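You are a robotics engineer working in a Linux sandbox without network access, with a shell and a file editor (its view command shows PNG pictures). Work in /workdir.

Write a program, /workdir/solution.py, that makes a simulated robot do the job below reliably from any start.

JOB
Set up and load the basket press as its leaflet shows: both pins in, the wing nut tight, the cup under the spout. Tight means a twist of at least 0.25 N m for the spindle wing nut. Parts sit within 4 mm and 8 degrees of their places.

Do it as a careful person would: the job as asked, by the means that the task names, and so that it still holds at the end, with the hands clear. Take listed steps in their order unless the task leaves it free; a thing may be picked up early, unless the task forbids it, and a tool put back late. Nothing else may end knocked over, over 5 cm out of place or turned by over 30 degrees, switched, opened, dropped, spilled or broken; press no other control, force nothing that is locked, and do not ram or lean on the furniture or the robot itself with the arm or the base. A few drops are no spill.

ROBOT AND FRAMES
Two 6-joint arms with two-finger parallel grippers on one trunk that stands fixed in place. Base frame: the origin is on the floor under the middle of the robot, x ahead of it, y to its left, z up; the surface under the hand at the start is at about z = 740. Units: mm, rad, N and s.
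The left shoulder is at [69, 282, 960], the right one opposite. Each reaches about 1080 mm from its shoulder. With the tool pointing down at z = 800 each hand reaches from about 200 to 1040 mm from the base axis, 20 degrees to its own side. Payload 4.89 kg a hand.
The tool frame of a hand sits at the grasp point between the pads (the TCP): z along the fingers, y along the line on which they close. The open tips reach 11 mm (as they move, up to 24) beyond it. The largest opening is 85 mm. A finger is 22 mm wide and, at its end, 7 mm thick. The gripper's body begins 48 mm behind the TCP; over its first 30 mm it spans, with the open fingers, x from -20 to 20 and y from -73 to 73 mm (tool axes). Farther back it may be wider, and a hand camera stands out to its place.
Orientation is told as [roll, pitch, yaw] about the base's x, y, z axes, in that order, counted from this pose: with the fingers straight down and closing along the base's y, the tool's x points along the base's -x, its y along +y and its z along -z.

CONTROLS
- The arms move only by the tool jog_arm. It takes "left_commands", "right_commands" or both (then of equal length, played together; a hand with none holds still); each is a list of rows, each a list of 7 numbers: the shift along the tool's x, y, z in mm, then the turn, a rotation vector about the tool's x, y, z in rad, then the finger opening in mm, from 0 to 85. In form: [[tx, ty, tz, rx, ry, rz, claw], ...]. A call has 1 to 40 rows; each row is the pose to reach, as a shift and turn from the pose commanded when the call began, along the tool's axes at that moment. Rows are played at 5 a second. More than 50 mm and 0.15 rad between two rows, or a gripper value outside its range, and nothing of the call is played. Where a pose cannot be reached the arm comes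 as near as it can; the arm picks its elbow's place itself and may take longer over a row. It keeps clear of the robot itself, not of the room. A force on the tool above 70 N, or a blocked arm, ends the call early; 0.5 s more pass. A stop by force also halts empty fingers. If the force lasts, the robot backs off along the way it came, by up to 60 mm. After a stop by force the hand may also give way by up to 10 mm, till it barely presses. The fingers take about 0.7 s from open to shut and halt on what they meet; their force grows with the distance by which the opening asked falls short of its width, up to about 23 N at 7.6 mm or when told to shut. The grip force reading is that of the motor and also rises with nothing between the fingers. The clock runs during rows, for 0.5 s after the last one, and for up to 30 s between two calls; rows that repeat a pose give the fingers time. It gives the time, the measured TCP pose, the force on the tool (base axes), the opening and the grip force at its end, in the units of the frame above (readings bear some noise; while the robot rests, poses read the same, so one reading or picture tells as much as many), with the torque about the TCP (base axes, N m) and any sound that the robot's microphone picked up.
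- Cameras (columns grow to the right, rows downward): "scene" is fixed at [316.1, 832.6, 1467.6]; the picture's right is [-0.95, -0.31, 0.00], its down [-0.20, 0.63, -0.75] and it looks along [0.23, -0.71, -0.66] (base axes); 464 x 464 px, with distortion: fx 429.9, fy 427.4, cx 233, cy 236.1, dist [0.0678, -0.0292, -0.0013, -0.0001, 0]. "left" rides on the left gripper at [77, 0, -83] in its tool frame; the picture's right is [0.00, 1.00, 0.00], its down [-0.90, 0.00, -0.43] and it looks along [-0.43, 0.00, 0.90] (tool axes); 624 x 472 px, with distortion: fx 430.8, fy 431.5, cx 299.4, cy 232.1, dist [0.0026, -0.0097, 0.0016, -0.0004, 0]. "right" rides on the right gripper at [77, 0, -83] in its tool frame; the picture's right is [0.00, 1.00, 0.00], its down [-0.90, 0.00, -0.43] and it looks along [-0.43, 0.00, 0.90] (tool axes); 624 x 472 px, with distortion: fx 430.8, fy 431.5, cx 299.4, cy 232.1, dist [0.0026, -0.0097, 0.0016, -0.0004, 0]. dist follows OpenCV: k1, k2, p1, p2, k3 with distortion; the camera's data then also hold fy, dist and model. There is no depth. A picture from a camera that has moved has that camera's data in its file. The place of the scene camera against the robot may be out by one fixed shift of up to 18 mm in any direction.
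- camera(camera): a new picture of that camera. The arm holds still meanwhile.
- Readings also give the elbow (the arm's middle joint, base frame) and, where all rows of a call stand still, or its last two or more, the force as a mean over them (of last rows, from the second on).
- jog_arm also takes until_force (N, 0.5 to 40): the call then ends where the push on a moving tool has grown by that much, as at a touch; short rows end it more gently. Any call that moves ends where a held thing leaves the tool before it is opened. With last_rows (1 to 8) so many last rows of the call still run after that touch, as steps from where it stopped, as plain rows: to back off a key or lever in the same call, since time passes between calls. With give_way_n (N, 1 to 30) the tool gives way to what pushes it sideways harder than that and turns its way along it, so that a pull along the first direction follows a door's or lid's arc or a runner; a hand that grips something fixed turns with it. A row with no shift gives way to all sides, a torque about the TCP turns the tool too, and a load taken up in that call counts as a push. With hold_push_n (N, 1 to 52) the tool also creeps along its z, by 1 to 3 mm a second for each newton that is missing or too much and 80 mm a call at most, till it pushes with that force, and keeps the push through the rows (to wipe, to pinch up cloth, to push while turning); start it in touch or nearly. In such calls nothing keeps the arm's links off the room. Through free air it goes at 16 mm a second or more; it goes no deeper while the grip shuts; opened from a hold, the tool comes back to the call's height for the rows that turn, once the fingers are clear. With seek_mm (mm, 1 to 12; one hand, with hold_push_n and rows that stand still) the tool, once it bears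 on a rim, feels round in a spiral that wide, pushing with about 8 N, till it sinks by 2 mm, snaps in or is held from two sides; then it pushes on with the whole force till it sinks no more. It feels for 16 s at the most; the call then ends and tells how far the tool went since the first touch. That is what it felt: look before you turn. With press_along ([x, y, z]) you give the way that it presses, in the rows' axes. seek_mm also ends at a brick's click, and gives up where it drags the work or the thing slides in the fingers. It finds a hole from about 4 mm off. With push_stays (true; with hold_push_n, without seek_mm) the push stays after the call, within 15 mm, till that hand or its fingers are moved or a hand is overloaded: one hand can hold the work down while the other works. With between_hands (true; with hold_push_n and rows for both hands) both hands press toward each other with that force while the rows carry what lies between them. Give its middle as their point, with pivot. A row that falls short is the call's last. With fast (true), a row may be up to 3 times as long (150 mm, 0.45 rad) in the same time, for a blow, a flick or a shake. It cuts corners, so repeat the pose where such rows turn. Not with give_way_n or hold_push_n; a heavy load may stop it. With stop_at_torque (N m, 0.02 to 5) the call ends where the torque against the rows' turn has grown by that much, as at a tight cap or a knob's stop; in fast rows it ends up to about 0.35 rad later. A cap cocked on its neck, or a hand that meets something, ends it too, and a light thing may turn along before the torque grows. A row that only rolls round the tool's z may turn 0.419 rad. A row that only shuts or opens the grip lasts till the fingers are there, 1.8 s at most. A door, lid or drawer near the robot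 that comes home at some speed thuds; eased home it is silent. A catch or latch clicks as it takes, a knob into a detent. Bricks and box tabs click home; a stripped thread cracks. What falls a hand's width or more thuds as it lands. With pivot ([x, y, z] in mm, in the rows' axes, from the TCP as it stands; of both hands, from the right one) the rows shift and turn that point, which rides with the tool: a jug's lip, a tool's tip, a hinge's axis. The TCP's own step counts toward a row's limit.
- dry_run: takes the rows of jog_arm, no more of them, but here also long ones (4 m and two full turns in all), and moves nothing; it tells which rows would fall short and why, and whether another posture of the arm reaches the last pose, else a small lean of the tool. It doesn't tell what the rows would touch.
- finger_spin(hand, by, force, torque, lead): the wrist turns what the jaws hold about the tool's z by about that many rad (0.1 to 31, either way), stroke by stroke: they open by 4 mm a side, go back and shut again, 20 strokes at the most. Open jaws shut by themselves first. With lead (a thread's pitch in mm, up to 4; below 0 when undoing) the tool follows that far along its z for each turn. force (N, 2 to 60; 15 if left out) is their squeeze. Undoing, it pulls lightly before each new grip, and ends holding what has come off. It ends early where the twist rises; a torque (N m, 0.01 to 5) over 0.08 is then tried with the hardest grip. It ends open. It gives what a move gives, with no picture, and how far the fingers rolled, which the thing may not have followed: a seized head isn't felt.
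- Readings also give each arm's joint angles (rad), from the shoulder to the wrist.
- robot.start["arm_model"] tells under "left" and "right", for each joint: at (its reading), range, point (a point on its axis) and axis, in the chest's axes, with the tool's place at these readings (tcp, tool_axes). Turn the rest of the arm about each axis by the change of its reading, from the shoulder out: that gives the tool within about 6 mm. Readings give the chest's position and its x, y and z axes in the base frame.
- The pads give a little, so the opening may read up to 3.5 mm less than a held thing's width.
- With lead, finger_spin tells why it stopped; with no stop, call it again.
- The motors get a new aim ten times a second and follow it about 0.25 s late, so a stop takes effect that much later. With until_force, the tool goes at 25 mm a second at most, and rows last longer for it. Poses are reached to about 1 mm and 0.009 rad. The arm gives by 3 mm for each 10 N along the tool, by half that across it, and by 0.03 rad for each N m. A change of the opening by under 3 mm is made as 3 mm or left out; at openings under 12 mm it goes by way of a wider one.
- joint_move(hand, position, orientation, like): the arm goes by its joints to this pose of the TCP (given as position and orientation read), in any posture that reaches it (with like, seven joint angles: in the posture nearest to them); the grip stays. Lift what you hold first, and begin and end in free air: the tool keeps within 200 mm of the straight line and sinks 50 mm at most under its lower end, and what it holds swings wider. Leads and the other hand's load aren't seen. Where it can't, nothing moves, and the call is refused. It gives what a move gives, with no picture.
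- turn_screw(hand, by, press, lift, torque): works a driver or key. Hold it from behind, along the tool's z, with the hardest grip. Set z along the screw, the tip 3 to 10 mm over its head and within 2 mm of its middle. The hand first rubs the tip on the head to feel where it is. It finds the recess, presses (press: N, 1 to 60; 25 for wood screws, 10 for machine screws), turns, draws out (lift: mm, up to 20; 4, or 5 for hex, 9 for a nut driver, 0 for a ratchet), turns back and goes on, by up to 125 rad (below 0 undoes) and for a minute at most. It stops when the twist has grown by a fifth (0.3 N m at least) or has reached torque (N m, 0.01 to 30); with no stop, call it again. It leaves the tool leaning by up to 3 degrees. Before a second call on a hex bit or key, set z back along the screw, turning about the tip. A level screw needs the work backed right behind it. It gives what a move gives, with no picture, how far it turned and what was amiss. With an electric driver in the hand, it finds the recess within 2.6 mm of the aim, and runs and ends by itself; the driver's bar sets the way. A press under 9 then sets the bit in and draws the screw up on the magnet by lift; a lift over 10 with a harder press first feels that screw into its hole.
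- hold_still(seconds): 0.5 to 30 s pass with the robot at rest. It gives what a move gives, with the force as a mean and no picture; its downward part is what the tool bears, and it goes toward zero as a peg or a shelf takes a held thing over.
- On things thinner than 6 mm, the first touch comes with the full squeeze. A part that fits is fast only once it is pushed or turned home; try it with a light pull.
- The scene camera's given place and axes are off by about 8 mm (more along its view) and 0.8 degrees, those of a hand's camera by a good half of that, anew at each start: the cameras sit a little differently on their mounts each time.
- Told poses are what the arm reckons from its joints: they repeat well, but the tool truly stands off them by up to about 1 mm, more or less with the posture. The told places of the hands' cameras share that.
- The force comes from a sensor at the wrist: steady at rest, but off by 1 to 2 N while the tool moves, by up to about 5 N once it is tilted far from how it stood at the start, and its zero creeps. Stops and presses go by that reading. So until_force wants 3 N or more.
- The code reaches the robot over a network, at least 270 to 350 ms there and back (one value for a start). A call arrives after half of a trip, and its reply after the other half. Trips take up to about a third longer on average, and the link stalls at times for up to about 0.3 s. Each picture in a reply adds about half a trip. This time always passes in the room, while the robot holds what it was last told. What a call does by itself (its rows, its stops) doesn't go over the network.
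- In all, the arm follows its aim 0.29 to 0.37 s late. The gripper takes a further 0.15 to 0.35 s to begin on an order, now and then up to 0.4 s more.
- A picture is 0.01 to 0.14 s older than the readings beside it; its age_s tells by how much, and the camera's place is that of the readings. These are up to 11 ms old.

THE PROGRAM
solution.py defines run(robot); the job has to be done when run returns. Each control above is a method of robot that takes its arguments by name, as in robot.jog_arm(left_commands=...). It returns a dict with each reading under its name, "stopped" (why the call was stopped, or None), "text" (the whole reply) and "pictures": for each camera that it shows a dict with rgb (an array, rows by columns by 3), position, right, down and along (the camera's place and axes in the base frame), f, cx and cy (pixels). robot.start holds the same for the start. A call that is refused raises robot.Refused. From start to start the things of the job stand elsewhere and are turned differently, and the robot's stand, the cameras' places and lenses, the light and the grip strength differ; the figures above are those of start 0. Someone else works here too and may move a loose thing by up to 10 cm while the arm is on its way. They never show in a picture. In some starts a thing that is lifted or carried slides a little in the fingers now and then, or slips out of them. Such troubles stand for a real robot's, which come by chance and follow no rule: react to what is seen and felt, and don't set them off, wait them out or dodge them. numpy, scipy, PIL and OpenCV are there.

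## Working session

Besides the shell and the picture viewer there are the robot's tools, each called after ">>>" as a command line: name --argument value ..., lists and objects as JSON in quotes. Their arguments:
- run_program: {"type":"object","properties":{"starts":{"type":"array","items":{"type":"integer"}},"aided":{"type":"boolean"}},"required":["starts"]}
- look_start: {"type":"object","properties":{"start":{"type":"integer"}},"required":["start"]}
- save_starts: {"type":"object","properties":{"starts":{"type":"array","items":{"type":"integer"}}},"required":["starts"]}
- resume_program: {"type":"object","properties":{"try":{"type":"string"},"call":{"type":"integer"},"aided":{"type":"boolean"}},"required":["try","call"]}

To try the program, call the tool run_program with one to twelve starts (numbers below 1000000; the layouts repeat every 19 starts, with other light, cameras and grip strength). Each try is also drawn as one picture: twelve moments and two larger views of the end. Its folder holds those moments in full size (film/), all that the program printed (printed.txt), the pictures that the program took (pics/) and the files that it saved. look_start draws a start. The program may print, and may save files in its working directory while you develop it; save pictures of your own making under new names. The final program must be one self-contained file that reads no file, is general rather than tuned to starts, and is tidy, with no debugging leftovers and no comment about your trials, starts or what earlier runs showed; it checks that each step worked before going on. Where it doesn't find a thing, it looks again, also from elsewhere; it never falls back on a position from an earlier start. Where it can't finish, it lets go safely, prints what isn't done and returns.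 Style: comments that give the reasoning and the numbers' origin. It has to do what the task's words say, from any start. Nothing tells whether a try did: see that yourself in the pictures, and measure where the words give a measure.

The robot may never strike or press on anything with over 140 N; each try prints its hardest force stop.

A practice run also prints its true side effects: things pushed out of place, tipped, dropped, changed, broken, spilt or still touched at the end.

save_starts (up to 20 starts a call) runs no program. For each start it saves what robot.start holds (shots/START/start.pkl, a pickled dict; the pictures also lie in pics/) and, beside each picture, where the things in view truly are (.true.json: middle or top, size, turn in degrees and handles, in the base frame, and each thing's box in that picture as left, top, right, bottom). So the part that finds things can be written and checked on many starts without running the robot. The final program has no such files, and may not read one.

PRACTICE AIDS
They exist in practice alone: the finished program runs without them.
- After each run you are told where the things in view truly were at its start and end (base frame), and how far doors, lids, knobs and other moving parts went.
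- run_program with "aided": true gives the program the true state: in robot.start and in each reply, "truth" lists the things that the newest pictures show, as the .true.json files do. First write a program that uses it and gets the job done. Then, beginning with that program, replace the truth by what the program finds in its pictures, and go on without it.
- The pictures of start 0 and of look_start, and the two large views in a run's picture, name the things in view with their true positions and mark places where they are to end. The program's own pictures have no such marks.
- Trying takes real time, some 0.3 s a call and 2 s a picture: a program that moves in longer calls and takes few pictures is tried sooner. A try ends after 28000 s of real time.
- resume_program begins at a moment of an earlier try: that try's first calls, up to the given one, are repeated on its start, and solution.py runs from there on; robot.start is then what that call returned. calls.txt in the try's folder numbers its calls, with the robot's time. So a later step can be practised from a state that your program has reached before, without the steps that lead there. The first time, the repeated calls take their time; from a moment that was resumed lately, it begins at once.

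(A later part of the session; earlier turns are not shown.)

View /workdir/runs/025_start96/film.png

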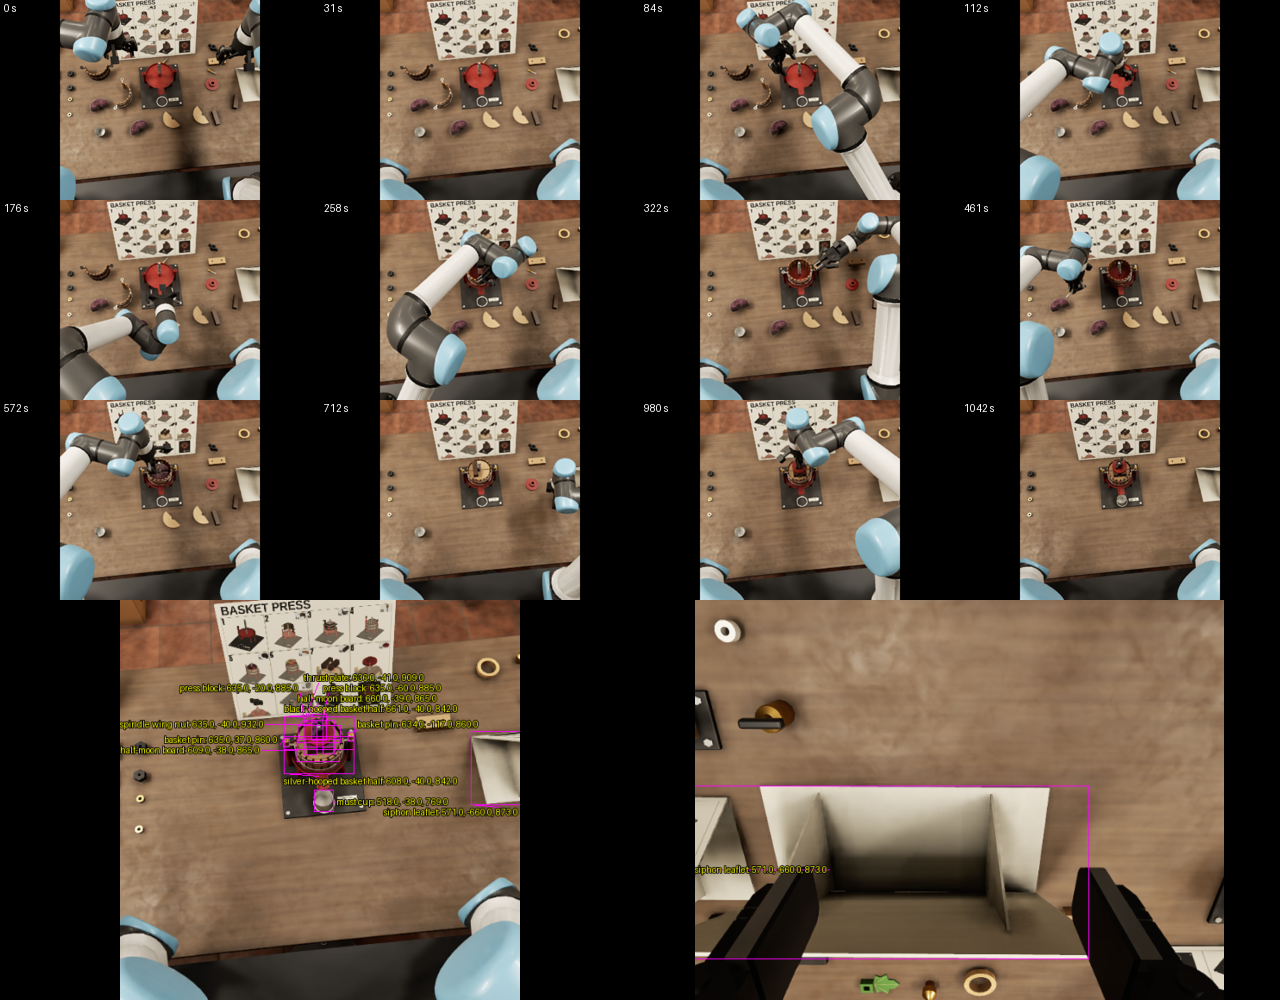

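>>> run_program --starts '[97,98,99,101,102,103,104,105,106,107,108,109]'

```text
start 97: the program ran to its end; ended at 1415 s after 502 calls; force stops 0; side effects: none; picture: runs/026_start97/film.png
truly, at the start (base frame, mm): black-hooped basket half middle [709.0, -287.0, 776.0], turned 91.0 degrees; silver-hooped basket half middle [808.0, -275.0, 776.0], turned -89.0 degrees; basket pin middle [908.0, 146.0, 747.0], turned -115.0 degrees; mash bag middle [886.0, -267.0, 766.0], turned 89.0 degrees; half-moon board middle [979.0, -188.0, 747.0], turned 117.0 degrees; press block middle [730.0, 85.0, 753.0], turned -137.0 degrees; basket pin middle [798.0, 295.0, 747.0], turned 30.0 degrees; mash bag middle [965.0, -405.0, 766.0], turned 29.0 degrees; half-moon board middle [1047.0, 39.0, 747.0], turned -94.0 degrees; press block middle [780.0, 185.0, 753.0], turned -28.0 degrees; thrust plate middle [1030.0, 178.0, 751.0], turned 34.0 degrees; must cup middle [755.0, -425.0, 761.0], turned 136.0 degrees; spindle wing nut middle [597.0, 312.0, 752.0], turned 34.0 degrees; press leaflet middle [539.0, -58.0, 873.0], turned 88.0 degrees; pin block middle [685.0, 255.0, 751.0], turned 90.0 degrees; cork ring middle [530.0, 435.0, 749.0], turned 90.0 degrees
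truly, at the end (base frame, mm): black-hooped basket half middle [739.0, -60.0, 842.0], turned 90.0 degrees; silver-hooped basket half middle [792.0, -59.0, 842.0], turned -90.0 degrees; basket pin middle [765.0, 17.0, 860.0], turned 28.0 degrees; mash bag middle [741.0, -60.0, 832.0], turned 93.0 degrees; half-moon board middle [738.0, -59.0, 865.0], turned 88.0 degrees; press block middle [766.0, -40.0, 885.0], turned 90.0 degrees; basket pin middle [765.0, -137.0, 860.0], turned -122.0 degrees; half-moon board middle [791.0, -61.0, 865.0], turned -95.0 degrees; press block middle [765.0, -80.0, 885.0], turned 90.0 degrees; thrust plate middle [765.0, -60.0, 909.0], turned -54.0 degrees; must cup middle [882.0, -60.0, 769.0], turned -104.0 degrees; spindle wing nut middle [765.0, -60.0, 932.0], turned 173.0 degrees; finial nut middle [510.0, 530.0, 757.0], turned 90.0 degrees; iron vine leaf middle [510.0, 625.0, 746.0], turned -90.0 degrees; filter leaflet middle [526.0, -850.0, 873.0], turned 90.0 degrees
second pin: the pin needs another grasp
front board: the half-moon board cannot be set down as it is held
The press is set up and loaded.

start 98: the program ran to its end; ended at 927 s after 370 calls; force stops 0; side effects: none; picture: runs/026_start98/film.png
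truly, at the start (base frame, mm): black-hooped basket half middle [710.0, 289.0, 776.0], turned -89.0 degrees; silver-hooped basket half middle [533.0, 288.0, 776.0], turned 116.0 degrees; basket pin middle [835.0, -265.0, 747.0], turned -126.0 degrees; mash bag middle [409.0, 196.0, 766.0], turned 99.0 degrees; half-moon board middle [658.0, -96.0, 747.0], turned -35.0 degrees; press block middle [450.0, 78.0, 753.0], turned 0.0 degrees; basket pin middle [535.0, -111.0, 747.0], turned -167.0 degrees; mash bag middle [336.0, 462.0, 766.0], turned -68.0 degrees; half-moon board middle [414.0, -173.0, 747.0], turned 24.0 degrees; press block middle [419.0, -29.0, 753.0], turned -20.0 degrees; thrust plate middle [543.0, -199.0, 751.0], turned -107.0 degrees; must cup middle [561.0, 500.0, 761.0], turned 62.0 degrees; spindle wing nut middle [895.0, -112.0, 752.0], turned 87.0 degrees; pin block middle [715.0, -205.0, 751.0], turned -90.0 degrees
truly, at the end (base frame, mm): black-hooped basket half middle [661.0, 110.0, 842.0], turned -90.0 degrees; silver-hooped basket half middle [609.0, 110.0, 842.0], turned 90.0 degrees; half-moon board middle [610.0, 111.0, 865.0], turned 90.0 degrees; press block middle [635.0, 130.0, 885.0], turned -90.0 degrees; mash bag middle [610.0, 112.0, 832.0], turned 91.0 degrees; press block middle [635.0, 90.0, 885.0], turned 90.0 degrees; must cup middle [519.0, 109.0, 769.0], turned 62.0 degrees; siphon leaflet middle [571.0, -510.0, 873.0], turned 90.0 degrees; filter plate middle [475.0, 700.0, 746.0], turned -90.0 degrees
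The press is set up and loaded.

start 99: the program ran to its end; ended at 969 s after 387 calls; force stops 0; side effects: none; picture: runs/026_start99/film.png
truly, at the start (base frame, mm): black-hooped basket half middle [738.0, 351.0, 776.0], turned 48.0 degrees; silver-hooped basket half middle [591.0, 252.0, 776.0], turned 99.0 degrees; basket pin middle [500.0, -277.0, 747.0], turned -87.0 degrees; mash bag middle [461.0, 135.0, 766.0], turned -156.0 degrees; half-moon board middle [423.0, -69.0, 747.0], turned 12.0 degrees; press block middle [611.0, -208.0, 753.0], turned 152.0 degrees; basket pin middle [672.0, -194.0, 747.0], turned 16.0 degrees; mash bag middle [444.0, 392.0, 766.0], turned -133.0 degrees; half-moon board middle [456.0, -179.0, 747.0], turned 9.0 degrees; press block middle [399.0, 32.0, 753.0], turned -59.0 degrees; thrust plate middle [377.0, -310.0, 751.0], turned -170.0 degrees; must cup middle [554.0, 420.0, 761.0], turned 85.0 degrees; spindle wing nut middle [785.0, -416.0, 752.0], turned -174.0 degrees; pin block middle [715.0, -305.0, 751.0], turned -90.0 degrees
truly, at the end (base frame, mm): black-hooped basket half middle [661.0, 10.0, 842.0], turned -90.0 degrees; silver-hooped basket half middle [609.0, 11.0, 842.0], turned 89.0 degrees; basket pin middle [634.0, -67.0, 860.0], turned -155.0 degrees; mash bag middle [610.0, 10.0, 832.0], turned 88.0 degrees; half-moon board middle [609.0, 11.0, 865.0], turned 92.0 degrees; press block middle [635.0, -9.0, 885.0], turned 90.0 degrees; basket pin middle [635.0, 87.0, 860.0], turned -37.0 degrees; half-moon board middle [661.0, 11.0, 865.0], turned -90.0 degrees; press block middle [635.0, 30.0, 885.0], turned -90.0 degrees; thrust plate middle [635.0, 10.0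, 909.0], turned -169.0 degrees; must cup middle [520.0, 11.0, 769.0], turned 83.0 degrees; spindle wing nut middle [635.0, 10.0, 932.0], turned 154.0 degrees; siphon leaflet middle [571.0, -610.0, 873.0], turned 90.0 degrees; filter plate middle [475.0, 600.0, 746.0], turned -90.0 degrees; thrust collar middle [495.0, 475.0, 744.0], turned -90.0 degrees
The press is set up and loaded.

start 101: the program ran to its end; ended at 1153 s after 440 calls; force stops 0; side effects: none; picture: runs/026_start101/film.png
truly, at the start (base frame, mm): black-hooped basket half middle [715.0, 215.0, 776.0], turned -88.0 degrees; silver-hooped basket half middle [592.0, 245.0, 776.0], turned 116.0 degrees; basket pin middle [650.0, -207.0, 747.0], turned -31.0 degrees; mash bag middle [411.0, 145.0, 766.0], turned 15.0 degrees; half-moon board middle [374.0, -189.0, 747.0], turned 11.0 degrees; press block middle [663.0, -139.0, 753.0], turned 90.0 degrees; basket pin middle [680.0, -109.0, 747.0], turned -103.0 degrees; mash bag middle [465.0, 257.0, 766.0], turned 116.0 degrees; half-moon board middle [475.0, -310.0, 747.0], turned 101.0 degrees; press block middle [352.0, 54.0, 753.0], turned -55.0 degrees; thrust plate middle [853.0, -321.0, 751.0], turned 152.0 degrees; must cup middle [780.0, 405.0, 761.0], turned -171.0 degrees; spindle wing nut middle [553.0, -188.0, 752.0], turned -64.0 degrees; pin block middle [715.0, -305.0, 751.0], turned -90.0 degrees
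truly, at the end (base frame, mm): black-hooped basket half middle [661.0, 10.0, 842.0], turned -90.0 degrees; silver-hooped basket half middle [608.0, 10.0, 842.0], turned 90.0 degrees; basket pin middle [634.0, -67.0, 860.0], turned -112.0 degrees; mash bag middle [609.0, 11.0, 832.0], turned 91.0 degrees; half-moon board middle [660.0, 11.0, 865.0], turned -90.0 degrees; press block middle [635.0, -10.0, 885.0], turned -91.0 degrees; basket pin middle [635.0, 87.0, 860.0], turned -24.0 degrees; half-moon board middle [609.0, 11.0, 865.0], turned 88.0 degrees; press block middle [634.0, 29.0, 885.0], turned -90.0 degrees; thrust plate middle [636.0, 10.0, 909.0], turned 158.0 degrees; must cup middle [519.0, 10.0, 769.0], turned -93.0 degrees; spindle wing nut middle [635.0, 10.0, 932.0], turned -167.0 degrees; siphon leaflet middle [571.0, -610.0, 873.0], turned 90.0 degrees; filter plate middle [475.0, 600.0, 746.0], turned -90.0 degrees; thrust collar middle [495.0, 475.0, 744.0], turned -90.0 degrees; filter plate middle [557.0, 600.0, 746.0], turned -90.0 degrees
silver-hooped half: the silver-hooped half is not between the pads
The press is set up and loaded.

start 102: the program ran to its end; ended at 741 s after 243 calls; force stops 0; side effects: none; picture: runs/026_start102/film.png
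truly, at the start (base frame, mm): black-hooped basket half middle [663.0, 368.0, 776.0], turned -15.0 degrees; silver-hooped basket half middle [592.0, 210.0, 776.0], turned 138.0 degrees; basket pin middle [704.0, -344.0, 747.0], turned 171.0 degrees; mash bag middle [417.0, 171.0, 766.0], turned -60.0 degrees; half-moon board middle [412.0, -15.0, 747.0], turned 74.0 degrees; press block middle [806.0, -354.0, 753.0], turned -108.0 degrees; basket pin middle [559.0, -142.0, 747.0], turned -86.0 degrees; mash bag middle [410.0, 327.0, 766.0], turned -85.0 degrees; half-moon board middle [368.0, -206.0, 747.0], turned 146.0 degrees; press block middle [571.0, -287.0, 753.0], turned -55.0 degrees; thrust plate middle [687.0, -82.0, 751.0], turned -134.0 degrees; must cup middle [521.0, 357.0, 761.0], turned 38.0 degrees; spindle wing nut middle [822.0, -233.0, 752.0], turned -143.0 degrees; pin block middle [715.0, -255.0, 751.0], turned -90.0 degrees
truly, at the end (base frame, mm): black-hooped basket half middle [661.0, 60.0, 842.0], turned -90.0 degrees; silver-hooped basket half middle [609.0, 60.0, 842.0], turned 90.0 degrees; basket pin middle [694.0, -47.0, 755.0], turned 134.0 degrees; mash bag middle [417.0, 171.0, 766.0], turned -60.0 degrees; half-moon board middle [412.0, -15.0, 747.0], turned 74.0 degrees; press block middle [806.0, -354.0, 753.0], turned -108.0 degrees; basket pin middle [635.0, -18.0, 860.0], turned -138.0 degrees; mash bag middle [410.0, 327.0, 766.0], turned -85.0 degrees; half-moon board middle [368.0, -206.0, 747.0], turned 146.0 degrees; press block middle [571.0, -287.0, 753.0], turned -55.0 degrees; thrust plate middle [687.0, -82.0, 751.0], turned -134.0 degrees; must cup middle [521.0, 357.0, 761.0], turned 38.0 degrees; spindle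 wing nut middle [822.0, -233.0, 752.0], turned -143.0 degrees; siphon leaflet middle [571.0, -560.0, 873.0], turned 90.0 degrees; filter plate middle [475.0, 650.0, 746.0], turned -90.0 degrees; thrust collar middle [495.0, 525.0, 744.0], turned -90.0 degrees
second pin: the pin slipped out of the fingers
Stopped: a pin was not found
Not done: second pin, back mash bag, front mash bag, back board, front board, first block, second block, thrust plate, wing nut, cup

start 103: the program ran to its end; ended at 1342 s after 453 calls; force stops 0; side effects: none; picture: runs/026_start103/film.png
truly, at the start (base frame, mm): black-hooped basket half middle [718.0, 295.0, 776.0], turned -92.0 degrees; silver-hooped basket half middle [567.0, 341.0, 776.0], turned -95.0 degrees; basket pin middle [712.0, -60.0, 747.0], turned 119.0 degrees; mash bag middle [430.0, 347.0, 766.0], turned -137.0 degrees; half-moon board middle [431.0, 238.0, 747.0], turned -9.0 degrees; press block middle [454.0, 41.0, 753.0], turned -10.0 degrees; basket pin middle [759.0, -292.0, 747.0], turned 91.0 degrees; mash bag middle [392.0, 509.0, 766.0], turned -4.0 degrees; half-moon board middle [322.0, -73.0, 747.0], turned 86.0 degrees; press block middle [824.0, -301.0, 753.0], turned 169.0 degrees; thrust plate middle [380.0, 65.0, 751.0], turned -89.0 degrees; must cup middle [643.0, 480.0, 761.0], turned -109.0 degrees; spindle wing nut middle [597.0, -148.0, 752.0], turned 109.0 degrees; press leaflet middle [870.0, 76.0, 873.0], turned -90.0 degrees
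truly, at the end (base frame, mm): black-hooped basket half middle [661.0, 110.0, 842.0], turned -90.0 degrees; silver-hooped basket half middle [609.0, 110.0, 842.0], turned 90.0 degrees; basket pin middle [635.0, 186.0, 860.0], turned -31.0 degrees; half-moon board middle [661.0, 109.0, 865.0], turned -91.0 degrees; press block middle [609.0, -15.0, 758.0], turned -22.0 degrees; basket pin middle [634.0, 33.0, 860.0], turned -108.0 degrees; mash bag middle [609.0, 111.0, 832.0], turned 92.0 degrees; half-moon board middle [610.0, 109.0, 865.0], turned -90.0 degrees; press block middle [635.0, 129.0, 885.0], turned 90.0 degrees; thrust plate middle [380.0, 65.0, 751.0], turned -89.0 degrees; must cup middle [643.0, 480.0, 761.0], turned -109.0 degrees; spindle wing nut middle [597.0, -148.0, 752.0], turned 109.0 degrees; siphon leaflet middle [571.0, -510.0, 873.0], turned 90.0 degrees; thrust collar middle [495.0, 575.0, 744.0], turned -90.0 degrees; filter plate middle [475.0, 700.0, 746.0], turned -90.0 degrees
back board: the half-moon board does not lie in the fingers as it should
back board: the half-moon board slipped out of the fingers
second block: the press block slipped out of the fingers
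second block: no grasp was found for the press block
second block: the press block is not between the pads
second block: the press block needs another grasp
second block: the press block is not between the pads
second block: the press block needs another grasp
second block: no grasp was found for the press block
second block: the press block needs another grasp
second block: the press block is not between the pads
second block: the press block is not between the pads
second block: the press block is not between the pads
second block: the press block is not between the pads
second block: the press block is not between the pads
second block: the press block is not between the pads
Stopped: the second block did not get into its place
Not done: second block, thrust plate, wing nut, cup

start 104: the program ran to its end; ended at 830 s after 280 calls; force stops 0; side effects: none; picture: runs/026_start104/film.png
truly, at the start (base frame, mm): black-hooped basket half middle [698.0, 323.0, 776.0], turned -91.0 degrees; silver-hooped basket half middle [364.0, 429.0, 776.0], turned -40.0 degrees; basket pin middle [537.0, -16.0, 747.0], turned 78.0 degrees; mash bag middle [579.0, 301.0, 766.0], turned -120.0 degrees; half-moon board middle [426.0, 259.0, 747.0], turned -58.0 degrees; press block middle [396.0, -11.0, 753.0], turned -120.0 degrees; basket pin middle [818.0, -183.0, 747.0], turned -49.0 degrees; mash bag middle [540.0, 466.0, 766.0], turned -94.0 degrees; half-moon board middle [600.0, -191.0, 747.0], turned 26.0 degrees; press block middle [649.0, -95.0, 753.0], turned -108.0 degrees; thrust plate middle [807.0, -293.0, 751.0], turned -126.0 degrees; must cup middle [759.0, 464.0, 761.0], turned -94.0 degrees; spindle wing nut middle [500.0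, -114.0, 752.0], turned -179.0 degrees; pin block middle [715.0, -205.0, 751.0], turned -90.0 degrees; press leaflet middle [864.0, 84.0, 873.0], turned -88.0 degrees; siphon leaflet middle [571.0, -510.0, 873.0], turned 90.0 degrees
truly, at the end (base frame, mm): mash bag middle [579.0, 301.0, 766.0], turned -120.0 degrees; half-moon board middle [426.0, 259.0, 747.0], turned -58.0 degrees; press block middle [396.0, -11.0, 753.0], turned -120.0 degrees; mash bag middle [540.0, 466.0, 766.0], turned -94.0 degrees; half-moon board middle [600.0, -191.0, 747.0], turned 26.0 degrees; press block middle [649.0, -95.0, 753.0], turned -108.0 degrees; must cup middle [759.0, 464.0, 761.0], turned -94.0 degrees; spindle wing nut middle [500.0, -114.0, 752.0], turned -179.0 degrees; siphon leaflet middle [571.0, -510.0, 873.0], turned 90.0 degrees; thrust collar middle [495.0, 575.0, 744.0], turned -90.0 degrees; filter plate middle [475.0, 700.0, 746.0], turned -90.0 degrees
silver-hooped half: the silver-hooped half slipped out of the fingers
silver-hooped half: the silver-hooped half does not go into its place
first pin: the pin slipped out of the fingers
Stopped: a pin was not found
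Not done: second pin, back mash bag, front mash bag, back board, front board, first block, second block, thrust plate, wing nut, cup

start 105: the program ran to its end; ended at 1045 s after 408 calls; force stops 0; side effects: none; picture: runs/026_start105/film.png
truly, at the start (base frame, mm): black-hooped basket half middle [741.0, 208.0, 776.0], turned -87.0 degrees; silver-hooped basket half middle [628.0, 230.0, 776.0], turned 73.0 degrees; basket pin middle [728.0, -156.0, 747.0], turned 53.0 degrees; mash bag middle [468.0, 227.0, 766.0], turned -24.0 degrees; half-moon board middle [462.0, 68.0, 747.0], turned -86.0 degrees; press block middle [779.0, -203.0, 753.0], turned -1.0 degrees; basket pin middle [693.0, -257.0, 747.0], turned 59.0 degrees; mash bag middle [639.0, 384.0, 766.0], turned 16.0 degrees; half-moon board middle [475.0, -288.0, 747.0], turned 54.0 degrees; press block middle [637.0, -185.0, 753.0], turned -111.0 degrees; thrust plate middle [604.0, -283.0, 751.0], turned -141.0 degrees; must cup middle [869.0, 293.0, 761.0], turned -10.0 degrees; spindle wing nut middle [910.0, -322.0, 752.0], turned -10.0 degrees; siphon leaflet middle [621.0, -610.0, 873.0], turned 90.0 degrees; pin block middle [765.0, -305.0, 751.0], turned -90.0 degrees
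truly, at the end (base frame, mm): black-hooped basket half middle [711.0, 10.0, 842.0], turned -90.0 degrees; silver-hooped basket half middle [659.0, 9.0, 842.0], turned 90.0 degrees; basket pin middle [684.0, -67.0, 860.0], turned -155.0 degrees; half-moon board middle [709.0, 12.0, 865.0], turned -87.0 degrees; press block middle [685.0, -9.0, 885.0], turned 90.0 degrees; basket pin middle [685.0, 86.0, 860.0], turned -70.0 degrees; mash bag middle [659.0, 10.0, 832.0], turned 92.0 degrees; half-moon board middle [658.0, 10.0, 865.0], turned 93.0 degrees; press block middle [684.0, 31.0, 885.0], turned -90.0 degrees; thrust plate middle [685.0, 10.0, 909.0], turned -142.0 degrees; must cup middle [569.0, 9.0, 769.0], turned -10.0 degrees; spindle wing nut middle [685.0, 10.0, 932.0], turned -132.0 degrees; siphon leaflet middle [621.0, -610.0, 873.0], turned 90.0 degrees; filter plate middle [525.0, 600.0, 746.0], turned -90.0 degrees
The press is set up and loaded.

start 106: the program ran to its end; ended at 1068 s after 410 calls; force stops 0; side effects: none; picture: runs/026_start106/film.png
truly, at the start (base frame, mm): black-hooped basket half middle [704.0, 268.0, 776.0], turned -81.0 degrees; silver-hooped basket half middle [551.0, 241.0, 776.0], turned -170.0 degrees; basket pin middle [632.0, -127.0, 747.0], turned 138.0 degrees; mash bag middle [486.0, 116.0, 766.0], turned -82.0 degrees; half-moon board middle [517.0, -24.0, 747.0], turned 142.0 degrees; press block middle [772.0, -97.0, 753.0], turned 176.0 degrees; basket pin middle [590.0, -207.0, 747.0], turned -128.0 degrees; mash bag middle [554.0, 366.0, 766.0], turned 124.0 degrees; half-moon board middle [434.0, -181.0, 747.0], turned 59.0 degrees; press block middle [870.0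, -234.0, 753.0], turned 174.0 degrees; thrust plate middle [910.0, -322.0, 751.0], turned 178.0 degrees; must cup middle [831.0, 381.0, 761.0], turned 87.0 degrees; spindle wing nut middle [718.0, -245.0, 752.0], turned -34.0 degrees; siphon leaflet middle [671.0, -560.0, 873.0], turned 90.0 degrees; pin block middle [815.0, -255.0, 751.0], turned -90.0 degrees
truly, at the end (base frame, mm): black-hooped basket half middle [761.0, 60.0, 842.0], turned -89.0 degrees; silver-hooped basket half middle [709.0, 60.0, 842.0], turned 90.0 degrees; basket pin middle [735.0, 137.0, 860.0], turned -3.0 degrees; mash bag middle [709.0, 58.0, 832.0], turned 92.0 degrees; half-moon board middle [708.0, 61.0, 865.0], turned 90.0 degrees; press block middle [735.0, 80.0, 885.0], turned 90.0 degrees; basket pin middle [735.0, -17.0, 860.0], turned 136.0 degrees; half-moon board middle [760.0, 61.0, 865.0], turned -89.0 degrees; press block middle [736.0, 40.0, 885.0], turned 90.0 degrees; thrust plate middle [735.0, 60.0, 909.0], turned 177.0 degrees; must cup middle [619.0, 60.0, 769.0], turned 88.0 degrees; spindle wing nut middle [735.0, 60.0, 932.0], turned -163.0 degrees
second pin: the pin cannot be set down as it is held
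second pin: the pin could not be stood upright
The press is set up and loaded.

start 107: the program ran to its end; ended at 750 s after 306 calls; force stops 0; side effects: none; picture: runs/026_start107/film.png
truly, at the start (base frame, mm): black-hooped basket half middle [890.0, 473.0, 776.0], turned -177.0 degrees; silver-hooped basket half middle [753.0, 281.0, 776.0], turned -170.0 degrees; basket pin middle [659.0, -232.0, 747.0], turned 13.0 degrees; mash bag middle [492.0, 203.0, 766.0], turned -101.0 degrees; half-moon board middle [644.0, -69.0, 747.0], turned 178.0 degrees; press block middle [481.0, 60.0, 753.0], turned -28.0 degrees; basket pin middle [812.0, -23.0, 747.0], turned 109.0 degrees; mash bag middle [596.0, 280.0, 766.0], turned -60.0 degrees; half-moon board middle [484.0, -260.0, 747.0], turned -50.0 degrees; press block middle [527.0, -56.0, 753.0], turned -27.0 degrees; thrust plate middle [821.0, -104.0, 751.0], turned -113.0 degrees; must cup middle [649.0, 424.0, 761.0], turned 161.0 degrees; spindle wing nut middle [944.0, -166.0, 752.0], turned -114.0 degrees; pin block middle [815.0, -205.0, 751.0], turned -90.0 degrees
truly, at the end (base frame, mm): black-hooped basket half middle [761.0, 109.0, 842.0], turned -89.0 degrees; silver-hooped basket half middle [708.0, 110.0, 842.0], turned 90.0 degrees; basket pin middle [659.0, -232.0, 747.0], turned 13.0 degrees; mash bag middle [492.0, 203.0, 766.0], turned -101.0 degrees; half-moon board middle [644.0, -69.0, 747.0], turned 178.0 degrees; press block middle [481.0, 60.0, 753.0], turned -28.0 degrees; basket pin middle [409.0, -60.0, 747.0], turned 0.0 degrees; mash bag middle [596.0, 280.0, 766.0], turned -60.0 degrees; half-moon board middle [484.0, -260.0, 747.0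], turned -50.0 degrees; press block middle [527.0, -56.0, 753.0], turned -27.0 degrees; thrust plate middle [821.0, -104.0, 751.0], turned -113.0 degrees; must cup middle [649.0, 424.0, 761.0], turned 161.0 degrees; spindle wing nut middle [944.0, -166.0, 752.0], turned -114.0 degrees
first pin: the pin cannot be set down as it is held
first pin: the pin cannot be set down as it is held
first pin: the pin cannot be set down as it is held
first pin: the pin cannot be set down as it is held
first pin: the pin cannot be set down as it is held
first pin: the pin cannot be set down as it is held
first pin: the pin cannot be set down as it is held
first pin: the pin cannot be set down as it is held
first pin: the pin cannot be set down as it is held
first pin: the pin cannot be set down as it is held
first pin: the pin cannot be set down as it is held
first pin: the pin cannot be set down as it is held
first pin: the pin cannot be set down as it is held
Stopped: the first pin did not get into its place
Not done: first pin, second pin, back mash bag, front mash bag, back board, front board, first block, second block, thrust plate, wing nut, cup

start 108: the program ran to its end; ended at 1085 s after 426 calls; force stops 0; side effects: none; picture: runs/026_start108/film.png
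truly, at the start (base frame, mm): black-hooped basket half middle [751.0, 342.0, 776.0], turned -86.0 degrees; silver-hooped basket half middle [589.0, 288.0, 776.0], turned 67.0 degrees; basket pin middle [889.0, -233.0, 747.0], turned 23.0 degrees; mash bag middle [478.0, 73.0, 766.0], turned -56.0 degrees; half-moon board middle [620.0, -24.0, 747.0], turned 31.0 degrees; press block middle [482.0, -103.0, 753.0], turned -18.0 degrees; basket pin middle [831.0, -272.0, 747.0], turned -166.0 degrees; mash bag middle [428.0, 247.0, 766.0], turned -41.0 degrees; half-moon board middle [634.0, -230.0, 747.0], turned 25.0 degrees; press block middle [594.0, -136.0, 753.0], turned -93.0 degrees; thrust plate middle [860.0, -113.0, 751.0], turned 120.0 degrees; must cup middle [707.0, 517.0, 761.0], turned -85.0 degrees; spindle wing nut middle [746.0, -73.0, 752.0], turned 72.0 degrees; pin block middle [765.0, -205.0, 751.0], turned -90.0 degrees; siphon leaflet middle [621.0, -510.0, 873.0], turned 90.0 degrees
truly, at the end (base frame, mm): black-hooped basket half middle [712.0, 110.0, 842.0], turned -90.0 degrees; silver-hooped basket half middle [660.0, 110.0, 842.0], turned 89.0 degrees; basket pin middle [686.0, 187.0, 860.0], turned 24.0 degrees; half-moon board middle [711.0, 110.0, 865.0], turned -90.0 degrees; press block middle [684.0, 90.0, 885.0], turned 90.0 degrees; basket pin middle [685.0, 33.0, 860.0], turned -136.0 degrees; mash bag middle [657.0, 111.0, 832.0], turned 89.0 degrees; half-moon board middle [659.0, 110.0, 865.0], turned 89.0 degrees; press block middle [684.0, 130.0, 885.0], turned 90.0 degrees; thrust plate middle [685.0, 110.0, 909.0], turned 113.0 degrees; must cup middle [568.0, 110.0, 769.0], turned -84.0 degrees; spindle wing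 nut middle [685.0, 110.0, 932.0], turned -32.0 degrees; siphon leaflet middle [621.0, -510.0, 873.0], turned 90.0 degrees; thrust collar middle [545.0, 575.0, 744.0], turned -90.0 degrees; filter plate middle [525.0, 700.0, 746.0], turned -90.0 degrees
back mash bag: the mash bag is not between the pads
The press is set up and loaded.

start 109: the program ran to its end; ended at 729 s after 259 calls; force stops 0; side effects: none; picture: runs/026_start109/film.png
truly, at the start (base frame, mm): black-hooped basket half middle [386.0, 358.0, 776.0], turned 86.0 degrees; silver-hooped basket half middle [633.0, 301.0, 776.0], turned 144.0 degrees; basket pin middle [514.0, -34.0, 747.0], turned 63.0 degrees; mash bag middle [592.0, 460.0, 766.0], turned 73.0 degrees; half-moon board middle [504.0, -141.0, 747.0], turned 82.0 degrees; press block middle [695.0, -40.0, 753.0], turned -70.0 degrees; basket pin middle [548.0, -293.0, 746.0], turned 25.0 degrees; mash bag middle [413.0, 142.0, 766.0], turned 68.0 degrees; half-moon board middle [407.0, 2.0, 747.0], turned 131.0 degrees; press block middle [667.0, -136.0, 753.0], turned 101.0 degrees; thrust plate middle [635.0, -220.0, 751.0], turned 41.0 degrees; must cup middle [695.0, 490.0, 761.0], turned 170.0 degrees; spindle wing nut middle [938.0, -223.0, 752.0], turned -150.0 degrees; pin block middle [765.0, -205.0, 751.0], turned -90.0 degrees
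truly, at the end (base frame, mm): black-hooped basket half middle [711.0, 110.0, 842.0], turned -90.0 degrees; silver-hooped basket half middle [660.0, 111.0, 842.0], turned 90.0 degrees; basket pin middle [513.0, -92.0, 755.0], turned 31.0 degrees; mash bag middle [592.0, 460.0, 766.0], turned 73.0 degrees; half-moon board middle [504.0, -141.0, 747.0], turned 82.0 degrees; press block middle [695.0, -40.0, 753.0], turned -70.0 degrees; basket pin middle [685.0, 33.0, 860.0], turned -125.0 degrees; mash bag middle [413.0, 142.0, 766.0], turned 68.0 degrees; half-moon board middle [407.0, 2.0, 747.0], turned 131.0 degrees; press block middle [667.0, -136.0, 753.0], turned 101.0 degrees; thrust plate middle [635.0, -220.0, 751.0], turned 41.0 degrees; must cup middle [695.0, 490.0, 761.0], turned 170.0 degrees; spindle wing nut middle [938.0, -223.0, 752.0], turned -150.0 degrees; siphon leaflet middle [597.0, -521.0, 873.0], turned 102.0 degrees; thrust collar middle [545.0, 575.0, 744.0], turned -90.0 degrees; filter plate middle [525.0, 700.0, 746.0], turned -90.0 degrees
first pin: the pin cannot be set down as it is held
first pin: the pin slipped out of the fingers
first pin: the pin needs another grasp
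first pin: the pin cannot be set down as it is held
first pin: the pin cannot be set down as it is held
first pin: the pin cannot be set down as it is held
Stopped: a pin was not found
Not done: second pin, back mash bag, front mash bag, back board, front board, first block, second block, thrust plate, wing nut, cup
```

```bash
cd /workdir; grep -v "\] fit\|\] find" runs/026_start107/trace.txt | cut -c1-210 | sed -n '/===== 2/,$p' | head -50
```

```text
[91 278s] ===== 2 first pin real 577s
[91 278s] choose first pin: move_over at [813. -23. 747.] left w14 cost 0.00 lean 0 G [-19.22 0. 10. ] [127.28 0. 127.28] (9.1s)
[95 301s] see_again [813.39 -22.61 747.22] (0.1s)
[100 312s] see_hold [813.83 -23.24 837.35] slide [ 0.65 -0.66 -0.03] [-0.01 -2.25 0.28] (0.1s)
[100 312s] take opening 13.7 squeeze 45.1 force [ 0.3 0.6 -0.8] (0.5s)
[102 318s] see_hold [ 570.87 -139.65 826.78] slide [0.88 0.29 0.09] [-0.01 -2.56 0.03] (0.1s)
[104 325s] jog_arm left 9 {'until_force': 4} [ 581.2 -129.1 765.9] F [ 0.1 -0.1 0.6] T [ 0. -0.01 0.02] op 13.7 44.8 stopped in row 9 (left hand): the force on the tool changed by as much
[104 325s] touch_down 0.66 force [ 0.1 -0.1 0.6] (0.0s)
[106 329s] choose first pin: bring at [ 570. -140. 747.] right w14 cost 0.18 lean 20 G [-21.49 0. 14.33] [147.45 0. 103.24] (0.7s)
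[111 348s] see_again [ 569.95 -141.33 747.6 ] (0.1s)
[116 358s] see_hold [ 569.95 -140.68 837.59] slide [ 0.03 0.04 -0.31] [ 0.01 -0.26 0.45] (0.1s)
[116 358s] take opening 13.7 squeeze 44.6 force [ 0.1 -0.6 -0.8] (0.9s)
[116 358s] PRINT first pin: the pin cannot be set down as it is held
[118 362s] see_hold [ 570.79 -140.05 827.05] slide [ 0.09 0.64 -0.14] [-0.08 0.28 0.43] (0.1s)
[120 368s] jog_arm right 8 {'until_force': 4} [ 568.8 -119.1 769. ] F [0.3 0.6 3. ] T [ 0.05 -0.02 0.02] op 13.7 45.2 stopped in row 8 (right hand): the force on the tool changed by as muc
[120 368s] touch_down 0.42 force [0.3 0.6 3. ] (0.0s)
[122 372s] put_aside (0.2s)
[122 372s] choose first pin: bring at [ 570. -140. 747.] right w14 cost 0.18 lean 20 G [-21.49 0. 14.33] [147.45 0. 103.24] (0.7s)
[126 379s] see_again [ 568.21 -140.33 746.82] (0.1s)
[131 389s] see_hold [ 569.38 -140.58 837.1 ] slide [1.03 0.51 0.17] [-0.17 -1.63 -0.03] (0.1s)
[131 389s] take opening 13.7 squeeze 44.8 force [-0.4 -0.8 0. ] (0.3s)
[131 389s] PRINT first pin: the pin cannot be set down as it is held
[133 392s] see_hold [ 569.87 -140.18 828.15] slide [1.34 1.05 0.07] [-0.27 -3.29 -0. ] (0.1s)
[135 399s] jog_arm right 9 {'until_force': 4} [ 570. -120.1 769.6] F [0.5 0.2 1.5] T [0.05 0.03 0. ] op 13.7 44.8 stopped in row 9 (right hand): the force on the tool changed by as muc
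[135 399s] touch_down 0.50 force [0.5 0.2 1.5] (0.0s)
[137 402s] put_aside (0.1s)
[137 402s] choose first pin: bring at [ 570. -140. 747.] right w14 cost 0.18 lean 20 G [-21.49 0. 14.33] [147.45 0. 103.24] (0.8s)
[141 409s] see_again [ 569.39 -140.36 746.72] (0.1s)
[146 420s] see_hold [ 570.72 -140.66 836.92] slide [1.17 1.07 0.32] [-0.36 -2.31 -0.68] (0.1s)
[146 420s] take opening 13.7 squeeze 44.5 force [0.2 0.4 0.6] (0.3s)
[146 420s] PRINT first pin: the pin cannot be set down as it is held
[148 422s] see_hold [ 569.62 -139.9 827.71] slide [1.31 0.89 0.36] [-0.33 -2.65 -0.62] (0.1s)
[150 429s] jog_arm right 8 {'until_force': 4} [ 569.4 -119.6 769.4] F [0.6 0.7 1.4] T [-0.04 0.04 0. ] op 13.7 44.7 stopped in row 8 (right hand): the force on the tool changed by as muc
[150 429s] touch_down 0.02 force [0.6 0.7 1.4] (0.0s)
[152 433s] put_aside (0.1s)
[152 433s] choose first pin: bring at [ 570. -140. 747.] right w14 cost 0.18 lean 20 G [-21.49 0. 14.33] [147.45 0. 103.24] (0.7s)
[156 439s] see_again [ 569.35 -139.55 746.86] (0.1s)
[161 450s] see_hold [ 570.49 -139.33 837. ] slide [1.23 0.61 0.44] [-0.37 -2.22 0.24] (0.1s)
[161 450s] take opening 13.7 squeeze 44.8 force [-0.2 -0.3 0.2] (0.3s)
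[161 450s] PRINT first pin: the pin cannot be set down as it is held
[163 452s] see_hold [ 570.11 -139.68 826.97] slide [1.54 0.51 0.64] [-0.33 -2.37 0.47] (0.1s)
[165 460s] jog_arm right 8 {'until_force': 4} [ 569.7 -120.2 770.1] F [ 0.1 -0.2 1.7] T [ 0.11 -0.04 0.01] op 13.7 44.7 stopped in row 8 (right hand): the force on the tool changed by as muc
[165 460s] touch_down 0.37 force [ 0.1 -0.2 1.7] (0.0s)
[167 463s] put_aside (0.2s)
[167 463s] choose first pin: bring at [ 570. -140. 747.] right w14 cost 0.18 lean 20 G [-21.49 0. 14.33] [147.45 0. 103.24] (0.7s)
[171 470s] see_again [ 568.69 -140.35 746.71] (0.1s)
[176 480s] see_hold [ 569.81 -140.04 837.32] slide [ 0.93 0.87 -0.51] [-0.3 -1.56 -0.15] (0.1s)
[176 480s] take opening 13.7 squeeze 45.4 force [0.1 0. 0.1] (0.3s)
[176 480s] PRINT first pin: the pin cannot be set down as it is held
[178 482s] see_hold [ 569.7 -140.22 827.35] slide [ 1.41 0.8 -0.42] [-0.28 -2.84 -0.11] (0.1s)
```

```bash
cd /workdir; grep -v "\] fit" runs/026_start109/trace.txt | cut -c1-210 | sed -n '/===== 2/,$p' | head -120; python dev/leant.py 026
```

```text
[94 294s] ===== 2 first pin real 590s
[94 294s] choose first pin: bring at [514. -34. 747.] right w14 cost 0.18 lean 20 G [-21.49 0. 14.33] [147.45 0. 103.24] (0.7s)
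[98 301s] see_again [514.02 -34.04 746.88] (0.1s)
[103 311s] see_hold [513.59 -33.32 836.73] slide [-0.33 -0.51 0.23] [-0.02 -1.24 0.21] (0.1s)
[103 311s] take opening 13.6 squeeze 26.7 force [-1. 0.1 0.2] (0.4s)
[103 311s] PRINT first pin: the pin cannot be set down as it is held
[104 315s] jog_arm right 37 {} [498.3 -48.8 851.7] F [-0.1 -0.2 1.3] T [ 0.03 -0.06 -0.04] op 0.0 21.8 stopped in row 10 (right hand): the held thing left the tool; the comm heard: thud
[104 315s] PRINT first pin: the pin slipped out of the fingers
[110 329s] see_again [413.91 141.27 766.12] (0.1s)
[110 329s] see_again [ 504.61 -141.58 747.12] (0.1s)
[110 329s] see_again [407.85 1.42 747.12] (0.1s)
[110 329s] see_again [ 635.75 -219.5 751.12] (0.1s)
[110 329s] see_again [ 549.01 -292.61 746.95] (0.1s)
[110 329s] see_again [ 667.54 -136.25 752.82] (0.1s)
[110 329s] see_again [695.52 -40.07 752.82] (0.1s)
[110 329s] find pin [((0.18), ([ 724., -219., 765.]), 180), ((0.18), ([538., 186., 747.]), 90), ((0.14), ([562., 3., 747.]), 90)]
[110 329s] review [491.1 -34.24 824.79] (2.6s)
[110 329s] choose first pin: move_over at [ 549. -293. 747.] left w5.8 cost 0.80 lean 24 G [-23.27 0. -30.22] [ 0. 70.21 -0. ] (2.9s)
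[115 355s] see_again [ 549.02 -292.36 746.41] (0.1s)
[115 355s] PRINT first pin: the pin needs another grasp
[115 355s] choose first pin: move_over at [ 549. -292. 746.] left w14 cost 0.81 lean 24 G [-23.7 0. -4.38] [ 0. 74.83 -0. ] (2.2s)
[119 372s] see_again [ 548.75 -292.65 746.15] (0.1s)
[124 382s] see_hold [ 548.42 -292.24 836.42] slide [ 0.57 -0.56 -0.13] [0.19 0.07 0.39] (0.1s)
[124 382s] take opening 13.6 squeeze 26.6 force [-0.8 -0.7 -1.1] (0.8s)
[126 386s] see_hold [ 409.81 -100.49 825.88] slide [ 0.86 -0.72 0.1 ] [0.22 0.05 0.7 ] (0.1s)
[128 393s] jog_arm left 9 {'until_force': 4} [ 412.3 -100.7 770.1] F [-0.6 -0.4 1.3] T [-0.01 -0.11 0.01] op 13.6 26.4 stopped in row 9 (left hand): the force on the tool changed by as much
[128 393s] touch_down -0.51 force [-0.6 -0.4 1.3] (0.0s)
[130 397s] choose first pin: bring at [ 410. -100. 747.] right w14 cost 0.18 lean 20 G [-21.49 0. 14.33] [147.45 0. 103.24] (0.7s)
[135 415s] see_again [ 409.39 -102.77 746.52] (0.1s)
[140 425s] see_hold [ 409.45 -102.93 836.45] slide [ 0.65 -0.15 0.41] [-0.17 -0.98 -0.5 ] (0.1s)
[140 425s] take opening 13.6 squeeze 26.8 force [-1.3 0.1 0.5] (0.6s)
[140 425s] PRINT first pin: the pin cannot be set down as it is held
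[142 434s] see_hold [ 411.3 -101.07 828.02] slide [ 0.48 0.68 -0.08] [-0.3 -2.73 -0.12] (0.1s)
[144 441s] jog_arm right 9 {'until_force': 4} [409.3 -78.6 769.7] F [ 0.5 -1.7 0.5] T [ 0.27 0.05 -0.03] op 13.6 26.6 stopped in row 8 (right hand): the force on the tool changed by as muc
[144 441s] touch_down 0.95 force [ 0.5 -1.7 0.5] (0.0s)
[146 445s] put_aside (0.2s)
[146 445s] choose first pin: bring at [ 410. -100. 747.] right w14 cost 0.33 lean 27 G [-21.52 0. 16.07] [153.48 0. 94.05] (0.8s)
[150 452s] see_again [ 407.37 -100.78 746.95] (0.0s)
[155 462s] see_hold [ 407.47 -101.16 837.26] slide [1.1 0.64 0.23] [ 0.22 -2.39 0.92] (0.1s)
[155 462s] take opening 13.6 squeeze 27.0 force [-0.1 -1.5 -0.4] (0.3s)
[157 468s] see_hold [686.89 31.71 978.3 ] slide [ 0.61 0.9 -0.24] [ 0.19 -2.89 1.19] (0.1s)
[157 468s] measure black-hooped half [ 0.44 -0.12 0.07] [-0.01 -0. -0.14] err 0.5mm 0.1deg (0.3s)
[157 468s] measure silver-hooped half [-1.17 -0.27 0.06] [-0. -0.04 -0.08] err 1.2mm 0.1deg (0.3s)
[158 470s] PRINT first pin: the pin cannot be set down as it is held
[160 475s] see_hold [409.55 -99.9 827.21] slide [1.14 0.76 0.1 ] [ 0.23 -3.2 1.21] (0.1s)
[162 482s] jog_arm right 9 {'until_force': 4} [410.4 -78.1 769.7] F [ 0.4 -2.1 0. ] T [ 0.27 0.05 -0.04] op 13.6 26.9 stopped in row 9 (right hand): the force on the tool changed by as muc
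[162 482s] touch_down 0.44 force [ 0.4 -2.1 0. ] (0.0s)
[164 486s] put_aside (0.2s)
[164 486s] choose first pin: bring at [ 410. -100. 747.] right w14 cost 0.33 lean 27 G [-21.52 0. 16.07] [153.48 0. 94.05] (0.8s)
[168 493s] see_again [ 409.96 -100.42 746.69] (0.1s)
[173 503s] see_hold [ 410.75 -100.61 837.7 ] slide [1.07 1.31 0.03] [-0.07 -2.12 -0.57] (0.1s)
[173 503s] take opening 13.6 squeeze 27.4 force [ 0.8 -1.9 -0.5] (0.3s)
[173 503s] PRINT first pin: the pin cannot be set down as it is held
[175 505s] see_hold [410.29 -99.97 826.56] slide [1.29 1.27 0.07] [-0.15 -2.72 -0.93] (0.1s)
[177 512s] jog_arm right 9 {'until_force': 4} [409.9 -77.6 769.1] F [ 0.8 -1.5 0.4] T [ 0.19 0.06 -0.05] op 13.6 26.9 stopped in row 9 (right hand): the force on the tool changed by as muc
[177 512s] touch_down -0.20 force [ 0.8 -1.5 0.4] (0.0s)
[179 516s] put_aside (0.2s)
[179 516s] choose first pin: bring at [ 410. -100. 747.] right w14 cost 0.33 lean 27 G [-21.52 0. 16.07] [153.48 0. 94.05] (0.8s)
[183 523s] see_again [409.57 -99.79 746.67] (0.1s)
[188 533s] see_hold [ 410.58 -100.44 836.72] slide [1.36 0.7 0.49] [-0.15 -2.54 0.12] (0.1s)
[188 533s] take opening 13.6 squeeze 27.3 force [-0.2 -1.4 -0.5] (0.3s)
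[190 538s] see_hold [686.38 32.81 978.46] slide [ 0.72 0.78 -0.02] [-0.18 -2.6 0.15] (0.1s)
[190 538s] measure black-hooped half [ 0.34 -0.01 0.12] [ 0.01 0.03 -0.14] err 0.4mm 0.1deg (0.3s)
[190 538s] measure silver-hooped half [-1.03 -0.27 0.11] [-0.03 -0.06 -0.11] err 1.1mm 0.1deg (0.3s)
[193 545s] see_hold [685.13 33.78 897.02] slide [ 0.36 0.64 -0.34] [-0.12 -2.88 0.42] (0.1s)
[193 545s] measure black-hooped half [ 0.53 -0.09 0.1 ] [-0.04 -0.01 -0.07] err 0.5mm 0.1deg (0.3s)
[193 545s] measure silver-hooped half [-1.05 -0.41 -0.07] [-0.04 -0.11 -0.05] err 1.2mm 0.1deg (0.4s)
[195 555s] jog_arm right 34 {'until_force': 7} [700.3 16.9 883. ] F [-2.7 1.6 2.6] T [-0.06 -0.16 -0.17] op 13.6 26.8 stopped in row 32 (right hand): the force on the tool changed by as mu
[195 555s] thread_pin True left 0.6 force [-2.7 1.6 2.6] (0.0s)
[195 555s] seat first pin True (0.0s)
[200 572s] measure first pin [-0.51 0.49 -0.05] [ -0.01 -0.01 134.99] err 0.7mm 0.0deg (0.2s)
[200 572s] sits first pin True (0.2s)
[201 574s] ===== 3 second pin real 847s
[220 615s] find pin [((0.35), ([ 942., -476., 765.]), 180), ((0.31), ([ 431., -676., 765.]), 180), ((0.25), ([495., 662., 747.]), 90)]
[226 636s] find pin [((0.15), ([ 928., -407., 765.]), 180), ((0.14), ([ 938., -472., 765.]), 180), ((0.14), ([ 921., -408., 765.]), 180)]
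[226 636s] examine pin [ 942.25 -476.45 764.77] missing 1 last [695.52 -40.07 739.82] [-0. -0. 20.14] (0.9s)
[252 692s] find pin [((0.4), ([ 419., -668., 765.]), 180), ((0.31), ([624., 572., 765.]), 180), ((0.28), ([ 949., -479., 765.]), 180)]
[258 720s] find pin [((0.15), ([ 416., -653., 765.]), 180), ((0.13), ([ 419., -671., 765.]), 180), ((0.08), ([ 391., -662., 747.]), 90)]
[258 720s] examine pin [ 418.73 -667.97 764.77] missing 1 last [695.52 -40.07 739.82] [-0. -0. 20.14] (1.2s)
[258 720s] PRINT Stopped: a pin was not found
[259 728s] PRINT Not done: second pin, back mash bag, front mash bag, back board, front board, first block, second block, thrust plate, wing nut, cup
[259 728s] end, real 974s cpu 113s
26_start101 least (23.8, 298, 54)
   26_start102 140 ['heard thud'] left [571.6 -68.3 905.8] [ 0.49  0.79  1.03  1.41  1.35 -1.93] ball [ 660.52  -65.73 1087.44   48.  ] 216.6
26_start102 least (23.8, 121, 54)
   26_start103 286 ['heard thud'] left [549.7  57.  960.8] [0.36 0.35 1.62 1.89 1.44 1.06] ball [ 573.32   74.96 1160.99   48.  ] 335.2
26_start103 least (14.0, 147, 49)
   26_start104 190 ['heard thud'] right [ 783.1 -164.5  896.8] [ 0.07  0.68  1.33  2.09  1.28 -0.48] ball [ 575.29 -376.97 1169.95   54.  ] 123.9
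26_start104 least (16.8, 187, 54)
26_start105 least (30.4, 122, 54)
26_start106 least (10.2, 109, 49)
26_start107 least (21.7, 113, 49)
26_start108 least (17.1, 96, 54)
   26_start109 104 ['heard thud'] right [498.3 -48.8 851.7] [ 0.42  0.46  1.74  1.98  1.47 -1.19] ball [ 527.64 -224.35 1108.71   49.  ] 100.2
26_start109 least (20.2, 137, 49)
026_start97 least (8.6, 247, 67)
026_start98 least (40.2, 271, 54)
026_start99 least (33.6, 96, 45)
```

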